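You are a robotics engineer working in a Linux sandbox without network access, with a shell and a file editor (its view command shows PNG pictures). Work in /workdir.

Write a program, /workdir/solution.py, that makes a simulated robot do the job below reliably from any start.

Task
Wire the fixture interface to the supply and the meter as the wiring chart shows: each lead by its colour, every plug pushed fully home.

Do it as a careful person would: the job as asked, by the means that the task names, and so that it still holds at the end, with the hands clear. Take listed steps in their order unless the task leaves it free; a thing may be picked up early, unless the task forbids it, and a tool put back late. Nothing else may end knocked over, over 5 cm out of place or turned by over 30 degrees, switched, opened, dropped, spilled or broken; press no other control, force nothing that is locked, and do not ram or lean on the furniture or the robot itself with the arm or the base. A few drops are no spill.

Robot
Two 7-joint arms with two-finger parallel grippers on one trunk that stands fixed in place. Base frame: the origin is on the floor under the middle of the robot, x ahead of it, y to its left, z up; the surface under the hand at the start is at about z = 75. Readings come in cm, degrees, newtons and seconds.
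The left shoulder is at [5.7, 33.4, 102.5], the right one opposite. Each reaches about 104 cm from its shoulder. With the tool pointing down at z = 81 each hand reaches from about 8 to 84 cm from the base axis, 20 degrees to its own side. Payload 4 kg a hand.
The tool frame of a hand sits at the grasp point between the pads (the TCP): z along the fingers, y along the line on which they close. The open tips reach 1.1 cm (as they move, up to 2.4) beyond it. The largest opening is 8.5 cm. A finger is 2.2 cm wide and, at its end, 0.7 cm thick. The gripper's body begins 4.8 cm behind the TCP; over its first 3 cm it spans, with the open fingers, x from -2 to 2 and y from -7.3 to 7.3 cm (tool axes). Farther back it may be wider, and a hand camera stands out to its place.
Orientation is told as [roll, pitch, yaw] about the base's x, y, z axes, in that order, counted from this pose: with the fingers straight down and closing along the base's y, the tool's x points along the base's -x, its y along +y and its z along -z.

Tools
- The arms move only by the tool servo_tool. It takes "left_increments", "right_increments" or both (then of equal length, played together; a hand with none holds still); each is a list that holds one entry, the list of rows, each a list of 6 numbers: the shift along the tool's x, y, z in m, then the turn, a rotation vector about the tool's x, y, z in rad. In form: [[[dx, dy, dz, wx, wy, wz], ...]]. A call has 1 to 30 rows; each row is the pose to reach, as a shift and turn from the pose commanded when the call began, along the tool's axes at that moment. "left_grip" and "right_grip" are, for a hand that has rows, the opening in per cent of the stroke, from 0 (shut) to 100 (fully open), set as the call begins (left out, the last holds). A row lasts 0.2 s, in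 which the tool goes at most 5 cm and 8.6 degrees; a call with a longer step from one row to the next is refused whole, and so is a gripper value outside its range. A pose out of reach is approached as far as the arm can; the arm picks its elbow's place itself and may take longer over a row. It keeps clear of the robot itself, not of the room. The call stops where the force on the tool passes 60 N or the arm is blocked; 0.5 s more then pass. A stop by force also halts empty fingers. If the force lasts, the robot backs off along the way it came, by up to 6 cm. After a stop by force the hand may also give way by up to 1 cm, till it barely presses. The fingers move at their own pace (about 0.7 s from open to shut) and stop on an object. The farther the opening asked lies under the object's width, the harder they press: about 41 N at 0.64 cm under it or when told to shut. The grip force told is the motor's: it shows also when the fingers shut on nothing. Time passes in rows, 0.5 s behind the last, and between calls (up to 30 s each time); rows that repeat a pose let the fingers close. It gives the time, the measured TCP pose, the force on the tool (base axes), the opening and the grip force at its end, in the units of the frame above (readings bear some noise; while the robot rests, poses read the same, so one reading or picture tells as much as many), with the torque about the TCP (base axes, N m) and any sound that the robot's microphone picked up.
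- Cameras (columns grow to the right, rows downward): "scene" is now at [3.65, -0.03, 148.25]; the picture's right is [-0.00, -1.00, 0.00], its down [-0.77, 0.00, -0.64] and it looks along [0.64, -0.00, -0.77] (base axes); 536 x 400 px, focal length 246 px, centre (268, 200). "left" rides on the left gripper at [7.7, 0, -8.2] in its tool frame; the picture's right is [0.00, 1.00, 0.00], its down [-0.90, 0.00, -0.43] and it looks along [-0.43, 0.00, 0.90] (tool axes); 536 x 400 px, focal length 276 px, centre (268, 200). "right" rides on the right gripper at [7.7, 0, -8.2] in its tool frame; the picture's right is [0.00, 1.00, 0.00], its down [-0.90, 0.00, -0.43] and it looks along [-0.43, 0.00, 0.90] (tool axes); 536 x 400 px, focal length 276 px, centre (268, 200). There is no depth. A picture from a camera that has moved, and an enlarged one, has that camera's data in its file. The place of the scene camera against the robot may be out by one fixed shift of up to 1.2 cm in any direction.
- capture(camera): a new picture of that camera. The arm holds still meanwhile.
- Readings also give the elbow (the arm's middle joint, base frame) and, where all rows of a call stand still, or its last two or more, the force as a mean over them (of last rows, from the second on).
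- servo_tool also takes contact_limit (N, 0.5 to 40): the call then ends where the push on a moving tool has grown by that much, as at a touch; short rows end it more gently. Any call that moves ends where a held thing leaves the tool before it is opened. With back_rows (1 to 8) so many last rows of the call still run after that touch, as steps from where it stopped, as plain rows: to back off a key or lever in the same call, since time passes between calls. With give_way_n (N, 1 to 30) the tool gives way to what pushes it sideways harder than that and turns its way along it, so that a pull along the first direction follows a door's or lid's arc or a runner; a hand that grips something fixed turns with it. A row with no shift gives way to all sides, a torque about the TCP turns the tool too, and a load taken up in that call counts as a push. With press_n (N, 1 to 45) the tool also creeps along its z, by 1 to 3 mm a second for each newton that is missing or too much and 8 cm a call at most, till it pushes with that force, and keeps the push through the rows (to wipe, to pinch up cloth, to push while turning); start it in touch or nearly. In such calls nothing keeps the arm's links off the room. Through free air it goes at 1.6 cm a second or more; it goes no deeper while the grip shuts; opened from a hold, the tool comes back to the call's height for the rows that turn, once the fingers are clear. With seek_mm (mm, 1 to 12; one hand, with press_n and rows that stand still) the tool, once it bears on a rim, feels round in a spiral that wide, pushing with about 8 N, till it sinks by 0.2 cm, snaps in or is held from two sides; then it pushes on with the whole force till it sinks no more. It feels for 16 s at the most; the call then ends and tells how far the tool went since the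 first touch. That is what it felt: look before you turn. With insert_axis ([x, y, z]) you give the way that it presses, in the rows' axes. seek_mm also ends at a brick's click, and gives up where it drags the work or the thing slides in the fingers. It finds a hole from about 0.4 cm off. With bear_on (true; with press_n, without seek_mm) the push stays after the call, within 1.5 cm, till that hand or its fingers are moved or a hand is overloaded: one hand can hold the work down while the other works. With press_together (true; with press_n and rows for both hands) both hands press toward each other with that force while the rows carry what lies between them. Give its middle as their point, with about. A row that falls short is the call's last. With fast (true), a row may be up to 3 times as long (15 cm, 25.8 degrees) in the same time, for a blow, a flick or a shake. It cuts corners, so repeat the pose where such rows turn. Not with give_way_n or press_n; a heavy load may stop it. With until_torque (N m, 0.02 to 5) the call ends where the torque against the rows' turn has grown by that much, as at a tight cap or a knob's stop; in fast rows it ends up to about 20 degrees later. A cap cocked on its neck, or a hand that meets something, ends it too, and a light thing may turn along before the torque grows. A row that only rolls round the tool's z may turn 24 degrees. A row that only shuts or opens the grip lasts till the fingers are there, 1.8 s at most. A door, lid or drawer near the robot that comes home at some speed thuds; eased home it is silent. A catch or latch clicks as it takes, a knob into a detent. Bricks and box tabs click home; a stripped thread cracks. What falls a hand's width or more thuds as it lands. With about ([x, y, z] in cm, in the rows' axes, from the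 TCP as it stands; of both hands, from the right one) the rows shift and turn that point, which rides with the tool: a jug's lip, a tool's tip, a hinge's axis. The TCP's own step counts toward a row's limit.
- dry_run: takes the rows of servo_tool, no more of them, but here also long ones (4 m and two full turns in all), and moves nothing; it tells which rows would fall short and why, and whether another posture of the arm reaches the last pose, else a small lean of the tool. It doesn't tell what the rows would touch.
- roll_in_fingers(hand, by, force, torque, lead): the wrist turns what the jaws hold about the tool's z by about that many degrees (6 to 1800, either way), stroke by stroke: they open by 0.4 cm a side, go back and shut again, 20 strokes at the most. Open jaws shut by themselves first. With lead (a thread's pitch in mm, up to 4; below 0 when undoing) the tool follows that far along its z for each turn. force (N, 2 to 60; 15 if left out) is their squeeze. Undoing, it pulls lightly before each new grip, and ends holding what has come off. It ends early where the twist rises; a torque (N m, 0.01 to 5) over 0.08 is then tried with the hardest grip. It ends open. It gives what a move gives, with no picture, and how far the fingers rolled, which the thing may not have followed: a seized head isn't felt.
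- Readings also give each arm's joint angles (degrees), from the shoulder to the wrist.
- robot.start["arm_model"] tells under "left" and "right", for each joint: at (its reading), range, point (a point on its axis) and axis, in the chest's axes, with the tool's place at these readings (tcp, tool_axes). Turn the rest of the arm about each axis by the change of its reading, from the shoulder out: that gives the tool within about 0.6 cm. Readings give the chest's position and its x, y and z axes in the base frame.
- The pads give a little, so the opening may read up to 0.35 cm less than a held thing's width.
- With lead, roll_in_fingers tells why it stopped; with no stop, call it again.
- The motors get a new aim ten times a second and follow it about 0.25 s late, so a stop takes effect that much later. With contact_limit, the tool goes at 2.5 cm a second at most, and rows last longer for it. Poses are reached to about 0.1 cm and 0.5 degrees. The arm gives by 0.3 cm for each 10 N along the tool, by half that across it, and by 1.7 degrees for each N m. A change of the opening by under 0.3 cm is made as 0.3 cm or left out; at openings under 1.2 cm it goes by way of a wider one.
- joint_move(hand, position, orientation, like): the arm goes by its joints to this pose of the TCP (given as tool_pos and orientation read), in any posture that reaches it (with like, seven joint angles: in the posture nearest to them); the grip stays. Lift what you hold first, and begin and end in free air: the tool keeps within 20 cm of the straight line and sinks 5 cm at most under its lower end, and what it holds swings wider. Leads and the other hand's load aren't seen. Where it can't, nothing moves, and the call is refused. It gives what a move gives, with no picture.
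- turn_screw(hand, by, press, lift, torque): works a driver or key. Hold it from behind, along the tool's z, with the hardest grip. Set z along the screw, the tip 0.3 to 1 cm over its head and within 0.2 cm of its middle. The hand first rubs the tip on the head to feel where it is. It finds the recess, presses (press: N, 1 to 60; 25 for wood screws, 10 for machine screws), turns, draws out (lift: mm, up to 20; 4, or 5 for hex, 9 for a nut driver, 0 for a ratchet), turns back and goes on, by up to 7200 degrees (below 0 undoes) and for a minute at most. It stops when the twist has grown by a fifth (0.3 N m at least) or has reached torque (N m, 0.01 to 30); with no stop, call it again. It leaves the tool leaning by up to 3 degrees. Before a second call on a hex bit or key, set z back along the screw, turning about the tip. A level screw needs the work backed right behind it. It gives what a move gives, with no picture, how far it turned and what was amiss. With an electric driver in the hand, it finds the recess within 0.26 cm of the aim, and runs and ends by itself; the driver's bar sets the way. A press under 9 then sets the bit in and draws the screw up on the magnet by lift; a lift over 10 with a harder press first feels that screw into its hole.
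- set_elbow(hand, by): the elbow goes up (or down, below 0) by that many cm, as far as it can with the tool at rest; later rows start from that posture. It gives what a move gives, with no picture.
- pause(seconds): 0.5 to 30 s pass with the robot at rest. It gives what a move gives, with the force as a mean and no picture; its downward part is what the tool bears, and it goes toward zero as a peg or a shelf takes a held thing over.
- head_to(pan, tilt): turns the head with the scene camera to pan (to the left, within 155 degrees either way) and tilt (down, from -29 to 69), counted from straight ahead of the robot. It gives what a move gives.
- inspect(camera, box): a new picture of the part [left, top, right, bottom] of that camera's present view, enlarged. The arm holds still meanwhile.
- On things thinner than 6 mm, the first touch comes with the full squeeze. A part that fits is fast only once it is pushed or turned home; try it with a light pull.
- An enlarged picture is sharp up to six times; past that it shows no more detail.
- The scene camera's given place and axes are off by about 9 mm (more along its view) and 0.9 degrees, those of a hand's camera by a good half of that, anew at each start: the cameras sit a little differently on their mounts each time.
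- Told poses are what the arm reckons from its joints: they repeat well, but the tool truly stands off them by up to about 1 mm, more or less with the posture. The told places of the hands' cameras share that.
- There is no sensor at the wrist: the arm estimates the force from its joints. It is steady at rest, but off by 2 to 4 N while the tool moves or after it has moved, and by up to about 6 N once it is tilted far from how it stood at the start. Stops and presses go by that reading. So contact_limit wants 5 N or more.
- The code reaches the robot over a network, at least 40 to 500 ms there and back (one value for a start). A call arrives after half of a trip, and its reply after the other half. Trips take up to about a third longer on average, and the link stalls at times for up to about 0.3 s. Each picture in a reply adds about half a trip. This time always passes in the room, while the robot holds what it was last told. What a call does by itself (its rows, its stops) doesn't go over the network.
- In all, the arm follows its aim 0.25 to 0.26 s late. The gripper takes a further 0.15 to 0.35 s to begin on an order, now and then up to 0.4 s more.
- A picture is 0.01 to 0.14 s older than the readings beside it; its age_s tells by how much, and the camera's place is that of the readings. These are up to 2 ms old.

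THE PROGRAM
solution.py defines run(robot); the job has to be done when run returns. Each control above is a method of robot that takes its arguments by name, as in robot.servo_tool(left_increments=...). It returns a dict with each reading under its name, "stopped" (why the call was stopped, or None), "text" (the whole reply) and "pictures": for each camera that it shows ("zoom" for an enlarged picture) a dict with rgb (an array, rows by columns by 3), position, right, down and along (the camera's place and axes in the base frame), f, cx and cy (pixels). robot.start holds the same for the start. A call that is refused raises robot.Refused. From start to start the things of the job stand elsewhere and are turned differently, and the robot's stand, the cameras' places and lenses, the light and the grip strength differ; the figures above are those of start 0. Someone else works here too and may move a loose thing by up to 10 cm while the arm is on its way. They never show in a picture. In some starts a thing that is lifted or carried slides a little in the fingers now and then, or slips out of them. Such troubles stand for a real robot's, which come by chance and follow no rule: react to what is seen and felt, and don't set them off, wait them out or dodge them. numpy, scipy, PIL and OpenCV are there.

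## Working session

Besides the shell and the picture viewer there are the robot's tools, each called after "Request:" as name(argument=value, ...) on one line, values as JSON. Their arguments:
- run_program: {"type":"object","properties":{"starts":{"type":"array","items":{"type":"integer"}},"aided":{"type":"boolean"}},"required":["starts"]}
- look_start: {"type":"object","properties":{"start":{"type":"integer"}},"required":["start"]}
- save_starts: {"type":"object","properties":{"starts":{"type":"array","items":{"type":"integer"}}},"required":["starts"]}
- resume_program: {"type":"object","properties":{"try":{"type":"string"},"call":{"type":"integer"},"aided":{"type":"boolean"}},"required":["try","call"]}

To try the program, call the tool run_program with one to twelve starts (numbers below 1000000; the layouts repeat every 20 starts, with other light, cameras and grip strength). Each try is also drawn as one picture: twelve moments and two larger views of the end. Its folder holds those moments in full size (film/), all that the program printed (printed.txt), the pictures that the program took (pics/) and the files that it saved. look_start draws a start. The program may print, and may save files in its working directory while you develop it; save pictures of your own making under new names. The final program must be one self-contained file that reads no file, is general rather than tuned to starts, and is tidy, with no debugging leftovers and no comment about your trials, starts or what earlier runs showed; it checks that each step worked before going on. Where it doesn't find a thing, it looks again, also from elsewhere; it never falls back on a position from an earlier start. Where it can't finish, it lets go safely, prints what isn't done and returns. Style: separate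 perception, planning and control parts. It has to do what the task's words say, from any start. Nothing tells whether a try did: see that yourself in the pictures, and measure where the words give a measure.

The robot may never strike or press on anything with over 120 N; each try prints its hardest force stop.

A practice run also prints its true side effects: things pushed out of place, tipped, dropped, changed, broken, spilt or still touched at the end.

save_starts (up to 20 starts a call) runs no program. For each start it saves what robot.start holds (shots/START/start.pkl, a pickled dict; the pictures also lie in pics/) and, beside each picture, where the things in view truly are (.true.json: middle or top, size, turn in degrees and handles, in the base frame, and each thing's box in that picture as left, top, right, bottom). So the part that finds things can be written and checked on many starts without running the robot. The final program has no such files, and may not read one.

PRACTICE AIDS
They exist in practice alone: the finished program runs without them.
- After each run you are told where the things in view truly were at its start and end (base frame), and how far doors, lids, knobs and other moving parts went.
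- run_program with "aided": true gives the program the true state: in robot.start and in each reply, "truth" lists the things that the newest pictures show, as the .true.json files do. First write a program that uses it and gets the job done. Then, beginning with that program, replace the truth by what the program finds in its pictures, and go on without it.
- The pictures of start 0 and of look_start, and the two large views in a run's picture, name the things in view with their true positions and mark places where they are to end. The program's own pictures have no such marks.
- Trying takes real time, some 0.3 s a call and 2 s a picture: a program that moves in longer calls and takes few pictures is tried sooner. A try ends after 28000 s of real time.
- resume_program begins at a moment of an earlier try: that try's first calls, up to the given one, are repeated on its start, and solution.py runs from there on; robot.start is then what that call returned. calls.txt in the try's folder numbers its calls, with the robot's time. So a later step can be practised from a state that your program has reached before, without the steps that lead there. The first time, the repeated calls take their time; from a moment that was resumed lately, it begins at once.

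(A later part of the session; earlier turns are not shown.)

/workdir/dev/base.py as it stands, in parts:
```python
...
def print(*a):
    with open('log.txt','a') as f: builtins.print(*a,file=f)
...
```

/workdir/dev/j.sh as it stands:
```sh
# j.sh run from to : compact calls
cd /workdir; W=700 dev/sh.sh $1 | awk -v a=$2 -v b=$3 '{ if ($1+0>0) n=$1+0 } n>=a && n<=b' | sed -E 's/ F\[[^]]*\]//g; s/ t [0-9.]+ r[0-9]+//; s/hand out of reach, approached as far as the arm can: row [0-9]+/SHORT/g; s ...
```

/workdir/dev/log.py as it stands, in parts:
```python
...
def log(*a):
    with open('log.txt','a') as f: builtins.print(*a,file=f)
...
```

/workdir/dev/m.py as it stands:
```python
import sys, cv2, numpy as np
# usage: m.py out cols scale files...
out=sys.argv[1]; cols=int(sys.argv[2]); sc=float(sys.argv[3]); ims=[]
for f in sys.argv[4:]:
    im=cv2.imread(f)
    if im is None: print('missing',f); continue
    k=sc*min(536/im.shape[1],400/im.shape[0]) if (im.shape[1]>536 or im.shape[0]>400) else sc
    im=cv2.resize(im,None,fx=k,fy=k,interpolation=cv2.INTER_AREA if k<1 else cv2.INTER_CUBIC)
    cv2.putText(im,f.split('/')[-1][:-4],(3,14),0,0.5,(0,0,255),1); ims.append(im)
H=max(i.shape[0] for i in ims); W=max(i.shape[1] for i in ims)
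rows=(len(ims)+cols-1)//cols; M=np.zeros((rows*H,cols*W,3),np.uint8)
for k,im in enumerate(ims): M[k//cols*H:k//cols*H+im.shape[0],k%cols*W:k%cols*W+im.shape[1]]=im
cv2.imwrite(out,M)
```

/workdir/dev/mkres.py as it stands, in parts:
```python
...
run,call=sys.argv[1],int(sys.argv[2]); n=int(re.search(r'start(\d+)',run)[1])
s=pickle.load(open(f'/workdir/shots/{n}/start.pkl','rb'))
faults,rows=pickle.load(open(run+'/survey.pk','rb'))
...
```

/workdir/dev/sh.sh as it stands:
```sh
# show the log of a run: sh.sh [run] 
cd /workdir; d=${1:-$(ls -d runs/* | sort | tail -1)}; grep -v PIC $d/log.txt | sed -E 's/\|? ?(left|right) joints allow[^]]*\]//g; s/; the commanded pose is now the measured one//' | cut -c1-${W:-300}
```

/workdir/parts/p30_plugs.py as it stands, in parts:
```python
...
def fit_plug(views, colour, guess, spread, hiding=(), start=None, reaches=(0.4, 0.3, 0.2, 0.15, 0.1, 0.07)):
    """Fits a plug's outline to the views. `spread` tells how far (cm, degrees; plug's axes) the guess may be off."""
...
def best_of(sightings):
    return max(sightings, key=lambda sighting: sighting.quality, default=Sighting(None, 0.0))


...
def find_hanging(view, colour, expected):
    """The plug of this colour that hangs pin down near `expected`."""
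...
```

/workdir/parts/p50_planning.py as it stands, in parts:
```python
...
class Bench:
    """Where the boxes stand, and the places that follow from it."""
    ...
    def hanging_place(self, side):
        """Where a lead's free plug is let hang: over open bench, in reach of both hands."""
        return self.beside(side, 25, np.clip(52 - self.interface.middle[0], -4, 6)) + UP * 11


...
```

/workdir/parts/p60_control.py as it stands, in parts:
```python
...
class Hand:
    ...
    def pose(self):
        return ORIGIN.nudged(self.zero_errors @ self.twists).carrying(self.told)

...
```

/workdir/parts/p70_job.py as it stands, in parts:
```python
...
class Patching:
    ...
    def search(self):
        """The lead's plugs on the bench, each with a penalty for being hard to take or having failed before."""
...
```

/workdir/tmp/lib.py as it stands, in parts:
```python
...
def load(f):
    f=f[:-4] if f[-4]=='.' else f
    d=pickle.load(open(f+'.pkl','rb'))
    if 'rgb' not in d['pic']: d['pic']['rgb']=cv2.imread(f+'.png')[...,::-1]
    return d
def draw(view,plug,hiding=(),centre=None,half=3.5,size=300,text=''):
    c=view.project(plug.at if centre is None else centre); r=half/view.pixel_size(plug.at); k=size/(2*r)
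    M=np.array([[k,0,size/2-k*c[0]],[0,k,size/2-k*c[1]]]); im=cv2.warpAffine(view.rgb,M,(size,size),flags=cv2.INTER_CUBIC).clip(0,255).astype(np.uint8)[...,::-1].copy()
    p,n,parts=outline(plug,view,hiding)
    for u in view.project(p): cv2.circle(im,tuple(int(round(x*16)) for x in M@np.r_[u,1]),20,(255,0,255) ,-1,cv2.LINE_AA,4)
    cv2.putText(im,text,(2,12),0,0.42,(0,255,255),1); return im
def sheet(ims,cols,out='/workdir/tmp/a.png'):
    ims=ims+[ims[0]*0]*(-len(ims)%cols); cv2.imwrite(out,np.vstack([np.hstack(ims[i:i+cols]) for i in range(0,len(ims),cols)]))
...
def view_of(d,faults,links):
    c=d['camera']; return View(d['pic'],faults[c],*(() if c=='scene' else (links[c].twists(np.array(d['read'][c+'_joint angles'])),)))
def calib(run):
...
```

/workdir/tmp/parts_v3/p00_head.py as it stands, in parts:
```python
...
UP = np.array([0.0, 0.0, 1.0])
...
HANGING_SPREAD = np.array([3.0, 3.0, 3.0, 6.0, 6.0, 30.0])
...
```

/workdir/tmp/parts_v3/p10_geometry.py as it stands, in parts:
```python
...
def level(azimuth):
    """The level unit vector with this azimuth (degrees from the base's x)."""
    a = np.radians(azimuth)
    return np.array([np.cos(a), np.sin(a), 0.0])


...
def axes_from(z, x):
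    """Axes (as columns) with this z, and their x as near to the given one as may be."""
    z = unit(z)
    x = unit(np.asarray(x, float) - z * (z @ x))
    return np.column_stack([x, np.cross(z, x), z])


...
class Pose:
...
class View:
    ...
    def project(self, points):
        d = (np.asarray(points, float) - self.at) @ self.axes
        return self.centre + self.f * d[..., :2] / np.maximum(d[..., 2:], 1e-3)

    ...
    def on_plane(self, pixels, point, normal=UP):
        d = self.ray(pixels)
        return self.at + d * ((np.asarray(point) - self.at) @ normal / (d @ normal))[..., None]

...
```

```bash
cd /workdir && sed -i 's#shots/{n}/#shots/{n%20}/#' dev/mkres.py; n=$(grep -B1 -m1 SETBACK runs/032_start23/log.txt | head -1 | cut -d' ' -f1); W=260 dev/j.sh runs/032_start23 $((n-26)) $((n+3)) | grep -v FIT | grep -v pause; echo; n=$(grep -B1 -m1 SETBACK runs/032_start37/log.txt | head -1 | cut -d' ' -f1); dev/j.sh runs/032_start37 $((n-8)) $((n+1)) | grep -v FIT
```

```text
293 servo  L [45.38,-14.41,100.35] [-0.6,-38.7,0.1] w2.27/0 J[77,33,17,82,32,51,98] R [66.76,-19.97,100.27] [0.5,-37.1,90.0] w2.27/0 J[2,46,17,55,-48,89,-73] 
>> green pick_up
294 servo  L [43.97,25.03,109.96] [-0.1,-0.2,20.0] w2.27/0 J[30,10,22,86,-3,84,152] R [43.99,-37.96,110.01] [-0.1,0.0,90.2] w2.27/0 J[18,9,31,86,-5,84,-76] 
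295 servo  L [44.02,25.03,110.06] [0.1,0.2,20.0] w2.27/0 J[30,10,22,85,-4,85,152] R [44.02,-38.0,109.99] [0.0,-0.2,-90.0] w2.27/0 J[0,9,8,86,-1,84,99] 
>> green search
297 DRY {'stopped': None, 'every row is in reach': ''} every row is in reach
298 servo {'right_grip': 30.6} R [43.19,-32.12,95.47] [-0.5,52.0,-127.2] w2.57/0 J[-27,20,15,131,-68,64,148]
299 servo  R [43.19,-31.99,86.44] [-0.6,52.0,-127.1] w2.57/0 J[-29,36,13,135,-81,60,170]
301 servo  R [43.26,-32.12,79.97] [0.9,51.9,-127.7] w2.57/0 J[-79,70,-58,135,-36,-3,133]
302 set_e {'hand': 'right', 'by': 14.5} R [43.27,-32.11,79.99] [1.0,51.9,-127.7] w2.57/0 J[-70,60,-43,136,80,-15,15] right SHORT
304 servo {'contact_limit': 12} R [43.34,-32.03,77.43] [-0.1,51.9,-128.5] w2.57/0 J[-67,63,-38,134,76,-17,22]
305 servo {'right_grip': 0.0} R [43.33,-32.03,77.45] [-0.1,51.9,-128.5] w1.27/41 J[-67,63,-38,134,76,-17,22]
306 servo  R [43.24,-32.16,85.4] [-0.5,52.2,-128.4] w1.27/41 J[-70,48,-43,135,105,-22,-16]
307 set_e {'hand': 'right', 'by': 5.7} R [43.24,-32.16,85.39] [-0.5,52.1,-128.4] w1.27/41 J[-49,39,-13,136,97,-44,-8] 
   HOLD right [-0.48 -0.03  2.34] slant 38.1 w 1.27 ready True
>> green hoist right 
308 servo  R [43.22,-32.1,110.73] [0.1,14.8,-128.2] w1.27/41 J[-4,1,4,95,166,-76,-116]
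309 servo  R [54.47,-34.94,110.56] [-0.4,1.1,137.6] w1.32/41 J[35,53,110,68,119,-117,-175] right SHORT (row 20: joint 6, 7 at its end; short by 0.3 cm and 2.0 degrees) 
310 set_e {'hand': 'right', 'by': 15.6} R [54.45,-34.97,110.59] [-0.4,1.1,137.6] w1.32/40 J[35,53,110,68,120,-117,-175] right SHORT
311 servo  R [54.46,-35.11,110.43] [-0.4,1.1,137.1] w1.32/41 J[35,53,110,68,120,-117,-175] right SHORT (row 2: joint 6, 7 at its end; short by 0.6 cm and 3.0 degrees) 
312 set_e {'hand': 'right', 'by': 15.7} R [54.46,-35.11,110.44] [-0.4,1.1,137.1] w1.32/41 J[35,53,110,68,120,-117,-175] right SHORT
313 REFUSED joint_move it found no way there; nothing moved
>> green catch
>> green watch_hanging
314 servo {'left_grip': 45.9} L [38.81,-9.15,104.18] [0.2,-19.7,-26.6] w3.89/0 J[61,19,5,86,9,57,145] left SHORT (row 10: the arm would meet the other arm; short by 1.7 cm and 2.0 degrees) 
315 set_e {'hand': 'right', 'by': 15.7} R [54.46,-35.11,110.44] [-0.4,1.1,137.1] w1.32/41 J[35,53,110,68,120,-117,-175] right SHORT
316 servo {'left_grip': 45.9} L [38.8,-9.05,104.18] [0.2,-19.7,-27.1] w3.89/0 J[61,19,5,87,9,57,146] left SHORT (row 1: the arm would meet the other arm; short by 0.8 cm and 1.0 degrees) 
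317 set_e {'hand': 'right', 'by': 15.7} R [54.46,-35.11,110.44] [-0.4,1.1,137.1] w1.32/41 J[35,53,110,68,120,-117,-175] right SHORT
SETBACK watch_hanging the left hand can't get to where it was sent
SETBACK catch the left hand can't get to where it was sent
>> green regroup
318 servo {'left_grip': 45.8} L [38.8,-9.05,104.18] [0.2,-19.7,-27.1] w3.89/0 J[61,19,5,87,9,57,146]
319 servo  L [33.46,-6.39,106.22] [0.2,-19.7,-27.1] w3.89/0 J[65,12,3,93,12,59,140]
320 servo  L [33.51,-6.39,110.2] [0.2,-19.7,-27.1] w3.89/0 J[64,11,3,87,11,66,142]

356 servo {'contact_limit': 12} R [38.68,-2.88,77.76] [-0.1,0.4,-89.9] w1.29/36 J[32,41,-14,106,16,34,33]
357 servo {'right_grip': 30.6} R [38.69,-2.86,77.78] [-0.1,-0.1,-89.9] w2.61/0 J[32,41,-14,105,16,35,32]
358 servo  R [38.72,-3.03,99.76] [-0.2,0.1,-89.8] w2.61/0 J[27,22,-21,89,8,70,40]
>> white pick_up
359 servo  L [44.13,24.96,109.92] [0.1,0.1,20.1] w2.28/0 J[39,11,34,85,-6,85,155] R [44.08,-37.9,110.01] [-0.2,0.0,-89.8] w2.61/0 J[-13,10,-7,85,1,84,96] 
>> white search
362 DRY {'stopped': None, 'every row is in reach': ''} every row is in reach
363 servo {'right_grip': 30.6} R [37.73,-22.6,95.45] [-0.7,51.9,98.2] w2.61/0 J[86,99,127,105,-43,97,-45]
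364 REFUSED set_elbow 43.51360424533401 is not a number from -40 to 40
SETBACK pick_up set_elbow was refused: 43.51360424533401 is not a number from -40 to 40
>> white regroup
365 servo {'left_grip': 30.6} L [44.12,24.99,109.93] [0.1,0.1,20.1] w2.55/0 J[39,11,34,85,-6,85,155]
```

```bash
cd /workdir && grep -E "find_hanging white|fit_plug white" runs/032_start34/log.txt | head -14 | cut -c1-100;  grep -E "find_hanging white|fit_plug white" runs/032_start33/log.txt | grep -B1 -A2 -m1 fit_plug| cut -c1-100; f=$(ls runs/032_start34/*white_catch*.png); w=$(ls runs/032_start34/*white_watch*.png | head -3 | tail -1); python dev/m.py tmp/a.png 3 0.7 $w $(echo $f | cut -d' ' -f1,6) $(ls runs/032_start33/*white_catch*.png | sed -n '1p;3p') $(ls runs/032_start37/*white_catch*.png | head -1)
```

```text
   FIT find_hanging white q0.88 [ 49.43 -17.11  83.35] tilt 13.1 az 27  cpu 0.1
   FIT find_hanging white q0.88 [ 49.01 -16.9   84.08] tilt 14.8 az 31  cpu 0.1
   FIT find_hanging white q0.93 [ 48.91 -16.94  83.5 ] tilt 0.6 az -3  cpu 0.1
   FIT find_hanging white q0.92 [ 48.89 -16.93  83.51] tilt 0.6 az -3  cpu 0.1
   FIT find_hanging white q0.89 [ 49.02 -16.9   84.1 ] tilt 15.0 az 31  cpu 0.1
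   FIT find_hanging white q0.93 [ 48.89 -16.93  83.52] tilt 0.6 az -3  cpu 0.1
   FIT find_hanging white q0.90 [ 47.86 -16.47  85.05] tilt 0.6 az 4  cpu 0.1
   FIT find_hanging white q0.96 [ 49.38 -17.11  83.24] tilt 14.1 az 48  cpu 0.1
   FIT find_hanging white q0.89 [ 49.02 -16.91  84.06] tilt 15.3 az 32  cpu 0.1
   FIT find_hanging white q0.93 [ 49.17 -16.96  83.88] tilt 14.5 az 30  cpu 0.1
   FIT fit_plug white q0.19 [ 48.85 -16.94  83.94] tilt 9.8 az 19  cpu 0.0
   FIT fit_plug white q0.20 [ 48.79 -16.94  83.95] tilt 10.3 az 18  cpu 0.0
   FIT fit_plug white q0.20 [ 49.01 -16.94  83.94] tilt 13.0 az 27  cpu 0.0
   FIT find_hanging white q0.89 [ 49.43 -17.06  83.45] tilt 14.1 az 28  cpu 0.1
   FIT find_hanging white q0.93 [ 49.53 -21.96  83.36] tilt 14.8 az 24  cpu 0.1
   FIT fit_plug white q0.22 [ 48.89 -21.75  84.08] tilt 15.5 az 27  cpu 0.0
   FIT fit_plug white q0.20 [ 48.76 -21.74  84.13] tilt 15.2 az 24  cpu 0.0
   FIT fit_plug white q0.21 [ 49.58 -21.95  83.42] tilt 15.7 az 29  cpu 0.0
```

View /workdir/tmp/a.png

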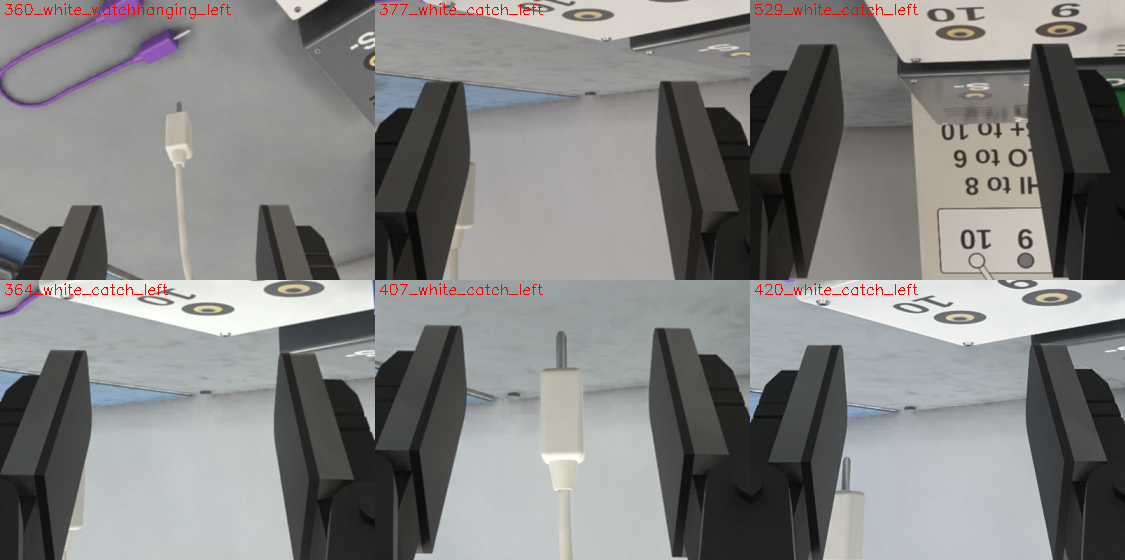

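```bash
cd /workdir && cat > tmp/t10.py <<'EOF'
import re,glob,numpy as np,collections
np.set_printoptions(precision=1,suppress=True,linewidth=200)
R=collections.defaultdict(list)
for run in sorted(glob.glob('runs/029_*')+glob.glob('runs/032_*')):
    L=open(run+'/log.txt').read().split('\n')
    for i,l in enumerate(L):
        if 'find_hanging' in l: h=l
        if 'FIT fit_plug' in l and 'fit_plug' not in L[i-1]:
            g=lambda s:(float(re.search(r' q(\S+)',s)[1]),np.array(re.search(r'\[(.*?)\]',s)[1].split(),float),float(re.search(r'tilt (\S+)',s)[1]))
            a=g(h); b=max((g(x) for x in L[i:i+3]),key=lambda t:t[0])
            R[l.split()[2]].append([a[1][2],b[1][2],b[0],a[2],b[2],np.linalg.norm(a[1]-b[1])])
for c,v in R.items():
    v=np.array(v); ok=v[:,2]>.55
    print(c,len(v),ok.sum(),'z2',np.percentile(v[ok,1],[0,10,50,90,100]),'z1-z2',np.percentile(v[ok,0]-v[ok,1],[0,10,50,90,100]),'tilt2',np.percentile(v[ok,4],[50,90,100]),'q',np.round(v[ok,2].min()*100),'bad z1',v[~ok,0][:8])
EOF
python tmp/t10.py
```

```text
black 19 19 z2 [85.1 85.7 85.8 85.9 86.8] z1-z2 [-0.9 -0.7 -0.4 -0.2  0. ] tilt2 [3.2 3.6 4. ] q 89.0 bad z1 []
orange 19 19 z2 [86.  86.  86.1 86.3 87.5] z1-z2 [-0.5 -0.5 -0.3 -0.2 -0.2] tilt2 [2.8 3.5 4.2] q 92.0 bad z1 []
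red 19 19 z2 [85.7 85.9 86.1 86.3 86.7] z1-z2 [-0.7 -0.6 -0.4 -0.2 -0.1] tilt2 [3.2 3.7 3.8] q 91.0 bad z1 []
yellow 18 18 z2 [85.9 86.  86.1 86.1 86.2] z1-z2 [-0.9 -0.6 -0.4 -0.2 -0.1] tilt2 [2.6 3.3 3.5] q 91.0 bad z1 []
blue 20 20 z2 [85.5 85.6 85.7 86.  87.2] z1-z2 [-0.5 -0.5 -0.3 -0.1 -0. ] tilt2 [ 3.1  3.7 14.5] q 88.0 bad z1 []
green 19 19 z2 [84.6 85.5 85.6 85.9 86.8] z1-z2 [-0.8 -0.6 -0.4 -0.1 -0. ] tilt2 [2.9 3.4 3.5] q 87.0 bad z1 []
white 38 19 z2 [85.4 85.5 85.7 86.3 86.8] z1-z2 [-0.3 -0.2 -0.   0.2  0.3] tilt2 [2.5 3.5 4.3] q 70.0 bad z1 [83.4 83.7 83.9 83.3 83.9 84.  83.5 83.4]
purple 18 18 z2 [85.2 85.3 85.5 85.7 86. ] z1-z2 [-0.7 -0.5 -0.3 -0.2  0.3] tilt2 [ 3.1  4.8 10.2] q 89.0 bad z1 []
```

```bash
cd /workdir && cat > tmp/t11.py <<'EOF'
exec(open('/workdir/tmp/lib.py').read())
ims=[]
for run,k in (('runs/032_start34',0),('runs/032_start34',5),('runs/032_start33',0),('runs/032_start37',0)):
    rows,F,links=calib(run); b=Bench(rows); place=b.hanging_place(-1)
    c=sorted(glob.glob(run+'/*white_catch*.pkl'))[k]; w=[f for f in sorted(glob.glob(run+'/*white_watch*.pkl')) if f<c][-1]
    v=view_of(load(w),F,links); s=find_hanging(v,'white',place); print(place,s.pose.at,s.quality)
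    ims.append(draw(v,s.pose,half=3,size=260,text='%.1f q%.2f'%(s.pose.at[2],s.quality)))
    old=HANGING_SPREAD.copy(); HANGING_SPREAD[2]=.05
    p=v.on_plane(v.project(s.pose.at),place); s=best_of(fit_plug([v],'white',Pose(p,axes_from(-UP,level(a))),HANGING_SPREAD) for a in(0,30,60)); HANGING_SPREAD[:]=old
    ims.append(draw(v,s.pose,half=3,size=260,text='%.1f q%.2f'%(s.pose.at[2],s.quality)))
sheet(ims,4)
EOF
python tmp/t11.py
```

```text
[ 51.98 -26.02  86.05] [ 49.17 -16.96  83.88] 0.926152570878113
[ 51.98 -26.02  86.05] [ 48.95 -16.92  83.47] 0.9281803412784987
[ 52.   -30.95  86.05] [ 49.53 -21.96  83.36] 0.9450020894592654
[ 51.98 -36.    86.07] [ 49.42 -27.08  83.09] 0.9433057774805893
```

View /workdir/tmp/a.png

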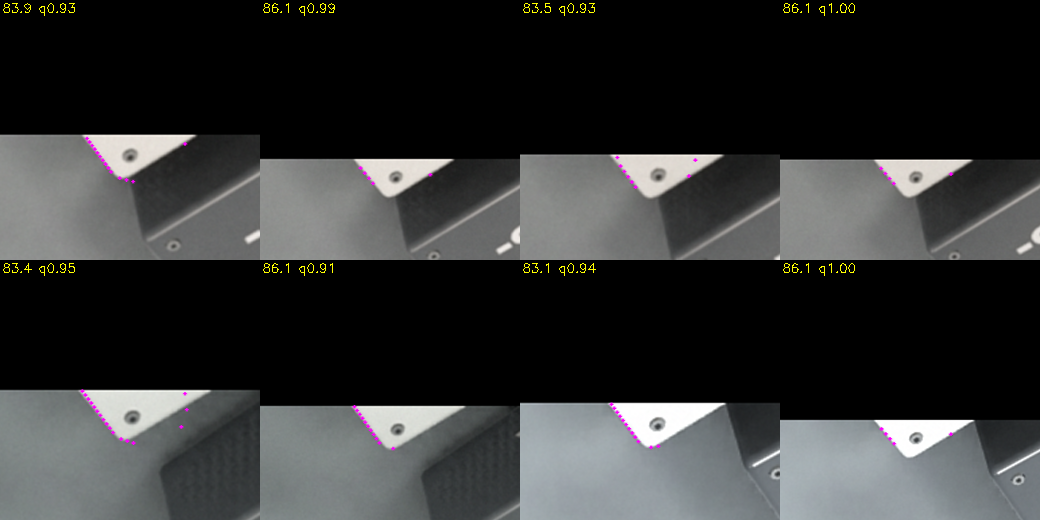

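```bash
cd /workdir && for r in 24 27 34 35 37; do echo == $r; grep -E "HOLD|PICKS|find_resting|>> .* (lay_down)" runs/032_start$r/log.txt | awk '{a[NR]=$0} END{for(i=1;i<=NR;i++) if(a[i]~/ready False/ && a[i+1]~/lay_down/){for(j=i-4;j<=i;j++) if(j!=i-1) print a[j]; print ""}}' | sed -E 's/ cpu.*//; s/ +/ /g' | cut -c1-110 | head -15; done
```

```text
== 24
 FIT find_resting black q0.86 [50.08 26.76 75.56] tilt 90.1 az -77 
 FIT find_resting black q0.90 [50.12 26.65 75.37] tilt 75.9 az -77 
 HOLD left [-0.47 -0.07 2.54] slant 38.0 w 1.33 ready True
 HOLD left [-0.5 0.01 2.28] slant 52.0 w 1.27 ready False

== 27
 FIT find_resting blue q0.86 [ 67.93 -38.29 75.7 ] tilt 89.7 az 102 
 FIT find_resting blue q0.86 [ 67.94 -38.28 75.7 ] tilt 89.8 az 102 
 HOLD right [-0.49 -0.04 2.6 ] slant 43.8 w 1.33 ready True
 HOLD right [-0.39 -0.09 2.59] slant 49.7 w 1.33 ready False

 FIT find_resting blue q0.97 [50.18 -2.98 76.41] tilt 99.8 az 110 
 FIT find_resting blue q0.87 [50.29 -2.92 75.7 ] tilt 89.7 az 107 
 HOLD right [-0.62 -0.03 2.84] slant 43.6 w 1.33 ready False
 HOLD right [-0.6 -0.09 2.96] slant 44.8 w 1.33 ready False

== 34
 FIT find_resting white q0.87 [39.32 6.61 76.23] tilt 88.8 az 97 
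 FIT find_resting white q0.89 [39.29 6.61 76.09] tilt 90.0 az 98 
 HOLD right [-0.5 -0.01 2.54] slant 44.1 w 1.32 ready True
 HOLD right [-0.82 0.05 2.78] slant 45.5 w 1.32 ready False

>> white lay_down
 PICKS [0. 4. 4.6] [(array([ 39.17, -12.91]), Pick(turn=0, pitch=0, roll=0)), (array([ 39.17, -12.91]), Pick(t
 FIT find_resting white q0.85 [ 39. -12.88 76.13] tilt 88.4 az -158 
 HOLD right [0.02 0.02 1.91] slant 91.3 w 1.27 ready False

== 35
 FIT find_resting green q0.85 [ 37.83 -20.21 75.72] tilt 90.1 az 70 
 FIT find_resting green q0.91 [ 37.83 -20.26 75.87] tilt 77.6 az 70 
 HOLD right [-0.25 0.03 2.33] slant 37.8 w 1.32 ready True
 HOLD right [-0.32 0.07 2.47] slant 53.0 w 1.32 ready False

== 37
 HOLD left [-0.08 0.01 2.11] slant 36.5 w 1.29 ready True
 PICKS [0. 0.] [(array([ 67.63, -39.45]), Pick(turn=0, pitch=0, roll=0)), (array([ 67.63, -39.45]), Pick(turn=
 FIT find_resting white q0.91 [ 67.61 -39.41 75.72] tilt 90.0 az 113 
 HOLD right [ 0.05 -0.04 1.92] slant 89.8 w 1.29 ready False

 FIT find_resting white q0.86 [39.97 -3.04 75.72] tilt 89.8 az 93 
 FIT find_resting white q0.86 [39.97 -3.05 75.72] tilt 89.9 az 93 
 HOLD right [-0.51 0. 2.46] slant 43.7 w 1.32 ready True
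 HOLD right [-0.61 0. 2.47] slant 47.0 w 1.29 ready False
```

```bash
cd /workdir && python dev/m.py tmp/a.png 3 0.7 $(ls runs/032_start27/*blue_search*.png | tail -4) $(ls runs/032_start37/*white_search*.png | sed -n '1p;3p')
```

```text
(no output)
```

View /workdir/tmp/a.png

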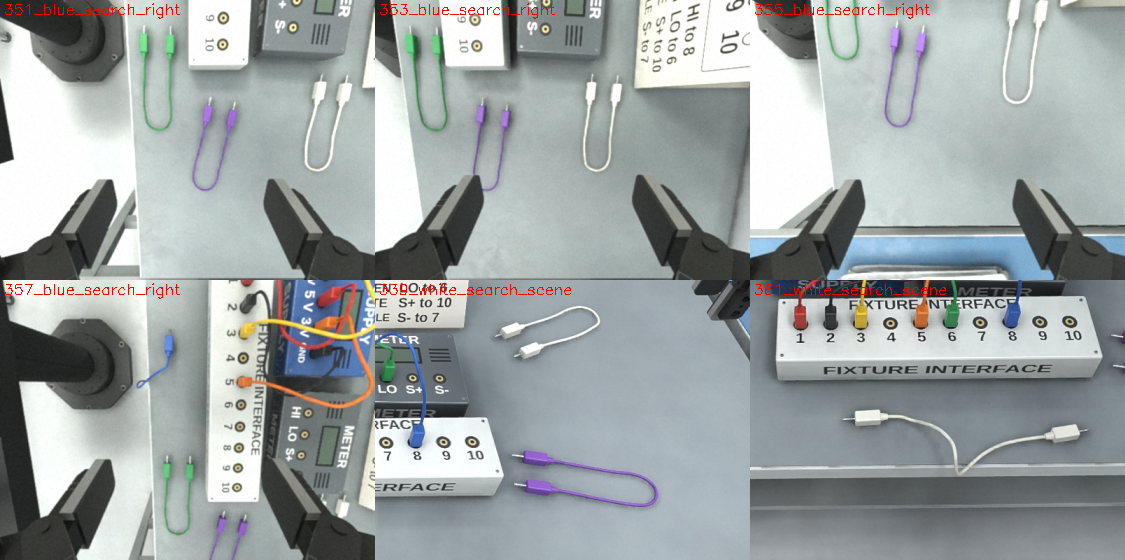

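```bash
cd /workdir && sed -n '/def advance/,/def search/p;/def hoist/,/def measure_hold/p' tmp/parts_v2/p70_job.py | grep -v '^\s*$' | head -110; grep -n -A4 "def hanging_place" tmp/parts_v2/p50_planning.py; python dev/sum.py runs/022_* runs/023_* runs/024_* runs/025_* 2>&1 | sed -E 's/ P P//g' | cut -c1-520
```

```text
    def advance(self):
        """Takes the lead as far as its sockets, or as far as a new grip on a plug that lay badly in the fingers."""
        if not self.holders():
            self.pick_up()
        if len(self.holders()) == 1:
            self.hoist(*self.holders())
            self.catch(self.other(*self.holders()))
        for hand in (self.near, self.far):
            if not (15 < slant_of(hand.hold) < 60 and self.measure_hold(hand) and ready_for_socket(hand.hold)):
                self.let_hang(hand)
                self.catch(hand)
                return False
        self.plug_in()
        return True
    # --- from the bench into one hand
    def waiting_stance(self, hand):
        return waiting_stance(hand, 270) if hand is self.near else waiting_stance(hand, 200, 25)
    def stand_by(self, hands):
        """Takes empty hands up and aside; they turn far only there, upright."""
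        goals = {hand: self.waiting_stance(hand) for hand in hands if not hand.is_at(self.waiting_stance(hand))}
        unturned = {hand: stance(goal.at, stance_angles(hand.aim)[0]) for hand, goal in goals.items()
                    if hand.side * hand.numbers(hand.aim)[3] > 330}
        if unturned:
            self.machine.move(goals | unturned)
        if goals:
            self.machine.move(goals)
    def search(self):
    def hoist(self, hand):
        """Lifts the lead till its other plug is clear, and takes it to the hanging place."""
        goal = self.dangling_stance(hand)
        if not hand.is_at(goal):
            azimuth, lean, _ = stance_angles(hand.aim)
            over_boxes = abs((hand.aim.at - self.bench.middle) @ self.bench.interface.left) < 18
            top = np.r_[hand.aim.at[:2], goal.at[2] + 6 * over_boxes]
            self.machine.move({hand: hand.within_reach(stance(top, azimuth, max(lean, -15)))}, pace=0.6)
            self.machine.move({hand: goal}, pace=0.7)
    def let_hang(self, hand):
        """Lets go of a plug near where it will hang from the other hand; the next catch allows for its slant."""
        machine, azimuth = self.machine, self.catch_azimuth(hand)
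        if hand in self.caught:
            self.catch_leans[hand] = np.clip(self.catch_leans[hand] + USUAL_SLANT - slant_of(hand.hold), 32, 50)
        machine.move({hand: backed_off(placing(hand.hold.at, self.place, azimuth, 45), 3, 4)}, pace=0.6)
        machine.move({self.other(hand): self.dangling_stance(self.other(hand))}, pace=0.6)
        machine.let_go([hand], CATCH_OPENING)
        machine.move({hand: backed_off(hand.aim, 7)}, pace=0.4)
    def watch_hanging(self, hand):
        """Looks down at the hanging plug till it is at rest; gives the last view and the plug's pose."""
        machine = self.machine
        for turn, lean in ((15, 25), (0, 10), (25, 35)):
            azimuth = self.catch_azimuth(hand) + self.side * turn * (1 if hand is self.far else -2)
            tool = machine.viewing(hand, self.place, azimuth, lean, 28)
            if hand.aim.gap(tool)[0] > 25:
                machine.move({hand: backed_off(tool, 8, 3)}, openings={hand: CATCH_OPENING})
            machine.move({hand: tool}, openings={hand: CATCH_OPENING})
            places, misses = [], 0
            while misses < 4 and len(places) < 24:
                machine.wait(0.5 + 0.25 * (len(places) % 2))
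                view = machine.look(hand.name, self.place, 8)
                seen = find_hanging(view, self.colour, self.place)
                if seen.quality < SURE:
                    misses += 1
                    continue
                places.append(seen.pose.at)
                if len(places) >= 3 and np.ptp(view.project(places[-3:]), axis=0).max() \
                        * view.pixel_size(seen.pose.at) < 0.15:
                    return view, seen.pose
        raise Setback("the other plug isn't seen to hang at rest")
    def catch(self, hand):
        machine, way_in = self.machine, (self.catch_azimuth(hand), self.catch_leans[hand])
        above, plug = self.watch_hanging(hand)
        machine.move({hand: backed_off(catching(hand, plug, *way_in), 7)})
        views = [above, machine.look(hand.name, plug.at, 4.5)]
        upright = Pose(plug.at, axes_from(-UP, plug.axes[:, 0]))
        seen = best_of(fit_plug(views, self.colour, upright.shifted(unit(plug.at - above.at) * farther),
                                HANGING_SPREAD, hand.fingers()) for farther in (0, -0.8, 0.8))
        if seen.quality < SURE:
            raise Setback("the hanging plug isn't where it was seen")
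        machine.move({hand: catching(hand, seen.pose, *way_in)}, pace=0.4)
        machine.grip(hand, seen.pose)
        self.caught.add(hand)
        machine.move({hand: hand.aim.shifted(UP * 5)}, pace=0.4)
    # --- both plugs into their sockets
    def measure_hold(self, shown):
50:    def hanging_place(self, side):
51-        """Where a lead's free plug is let hang: over open bench, in reach of both hands."""
52-        return self.beside(side, 25, np.clip(52 - self.interface.middle[0], -4, 6)) + UP * 11
53-
54-
== 022_start1 | bla l39 r37 P(0.47)NOSNAP z0.38q.74 GRIP_STANDINGr PNOSNAP z0.39q.73 GRIP_STANDINGr PNOSNAP z0.33q.75 GRIP_STANDINGr PNOSNAP z0.28q.71 GRIP_STANDINGr <the plug doesn't go home> REGROUP l39 r38! LET_HANGr l39 r27! LET_HANGr l39 r34 P(0.43) P | ora <the right hand can't get to where it was sent> REGROUP <joint_move was refused: it found no way there; nothing moved> REGROUP l38 r37 | red l39 r37 | yel l38 r37 | blu r38 l38 | gre r38 l40 <the left hand can't get to where it was sent> REGROUP <the left h
== 022_start2 | bla l39 r35q.75NOSNAP z0.49q.77 GRIP_STANDINGl PNOSNAP z0.39q.66 GRIP_STANDINGl P(0.21)NOSNAP z0.39q.65 GRIP_STANDINGl PNOSNAP z0.4q.67 GRIP_STANDINGl <the plug doesn't go home> REGROUP ~pop l39! LET_HANGl l60! LET_HANGl l46! LET_HANGl l46! LET_HANGl l45! LET_HANGl l46 r38 | ora l38 r38 | red l39 r37 | yel l38 r38 | blu <the left hand can't get to where it was sent> REGROUP <the left hand can't get to where it was sent> REGROUP <the left hand can't get to where it was sent> REGROUP <the left hand ca
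== 022_start3 | bla l41 r38(0.41) | ora l38 r37 | red l38 r37 | yel l38 r38 | blu r38 l38 P(0.30) P(0.24)NOSNAP z0.39q.65 GRIP_STANDINGr PNOSNAP z0.35q.72 GRIP_STANDINGr PNOSNAP z0.32q.71 GRIP_STANDINGr PNOSNAP z0.45q.71 GRIP_STANDINGr <the plug doesn't go home> REGROUP ~pop r38 l42 | gre r39 l38 | whi r39 l36 | pur r41 l50! LET_HANGl <the fingers didn't close on the plug> REGROUP <the fingers didn't close on the plug> REGROUP <the fingers didn't close on the plug> REGROUP r41 l44! LET_HANGl <the fingers didn't clo
== 022_start4 | bla l38 r40 | ora l38 r32 | red l38 r37 | yel l38 r37 | blu r38 l37w1.68 P(0.29) P | gre r38 l37 | whi r38 l38 | pur r38 l37  grip 33 elbows 0 short 0 t ('746.7', '577')
== 023_start2Traceback (most recent call last):
  File "/workdir/dev/sum.py", line 33, in <module>
    flush(); print('  grip',grip,'elbows',sum(' set_e' in l for l in L),'short',sum('out of reach' in l for l in L),'t',re.findall(r' t (\S+) r(\d+)','\n'.join(L))[-1])
    ~~~~~^^
  File "/workdir/dev/sum.py", line 6, in flush
    if out: print(' |',cur[:3],' '.join(o for o in out if o!='pick')[:600],end='')
                       ~~~^^^^
TypeError: 'NoneType' object is not subscriptable
```

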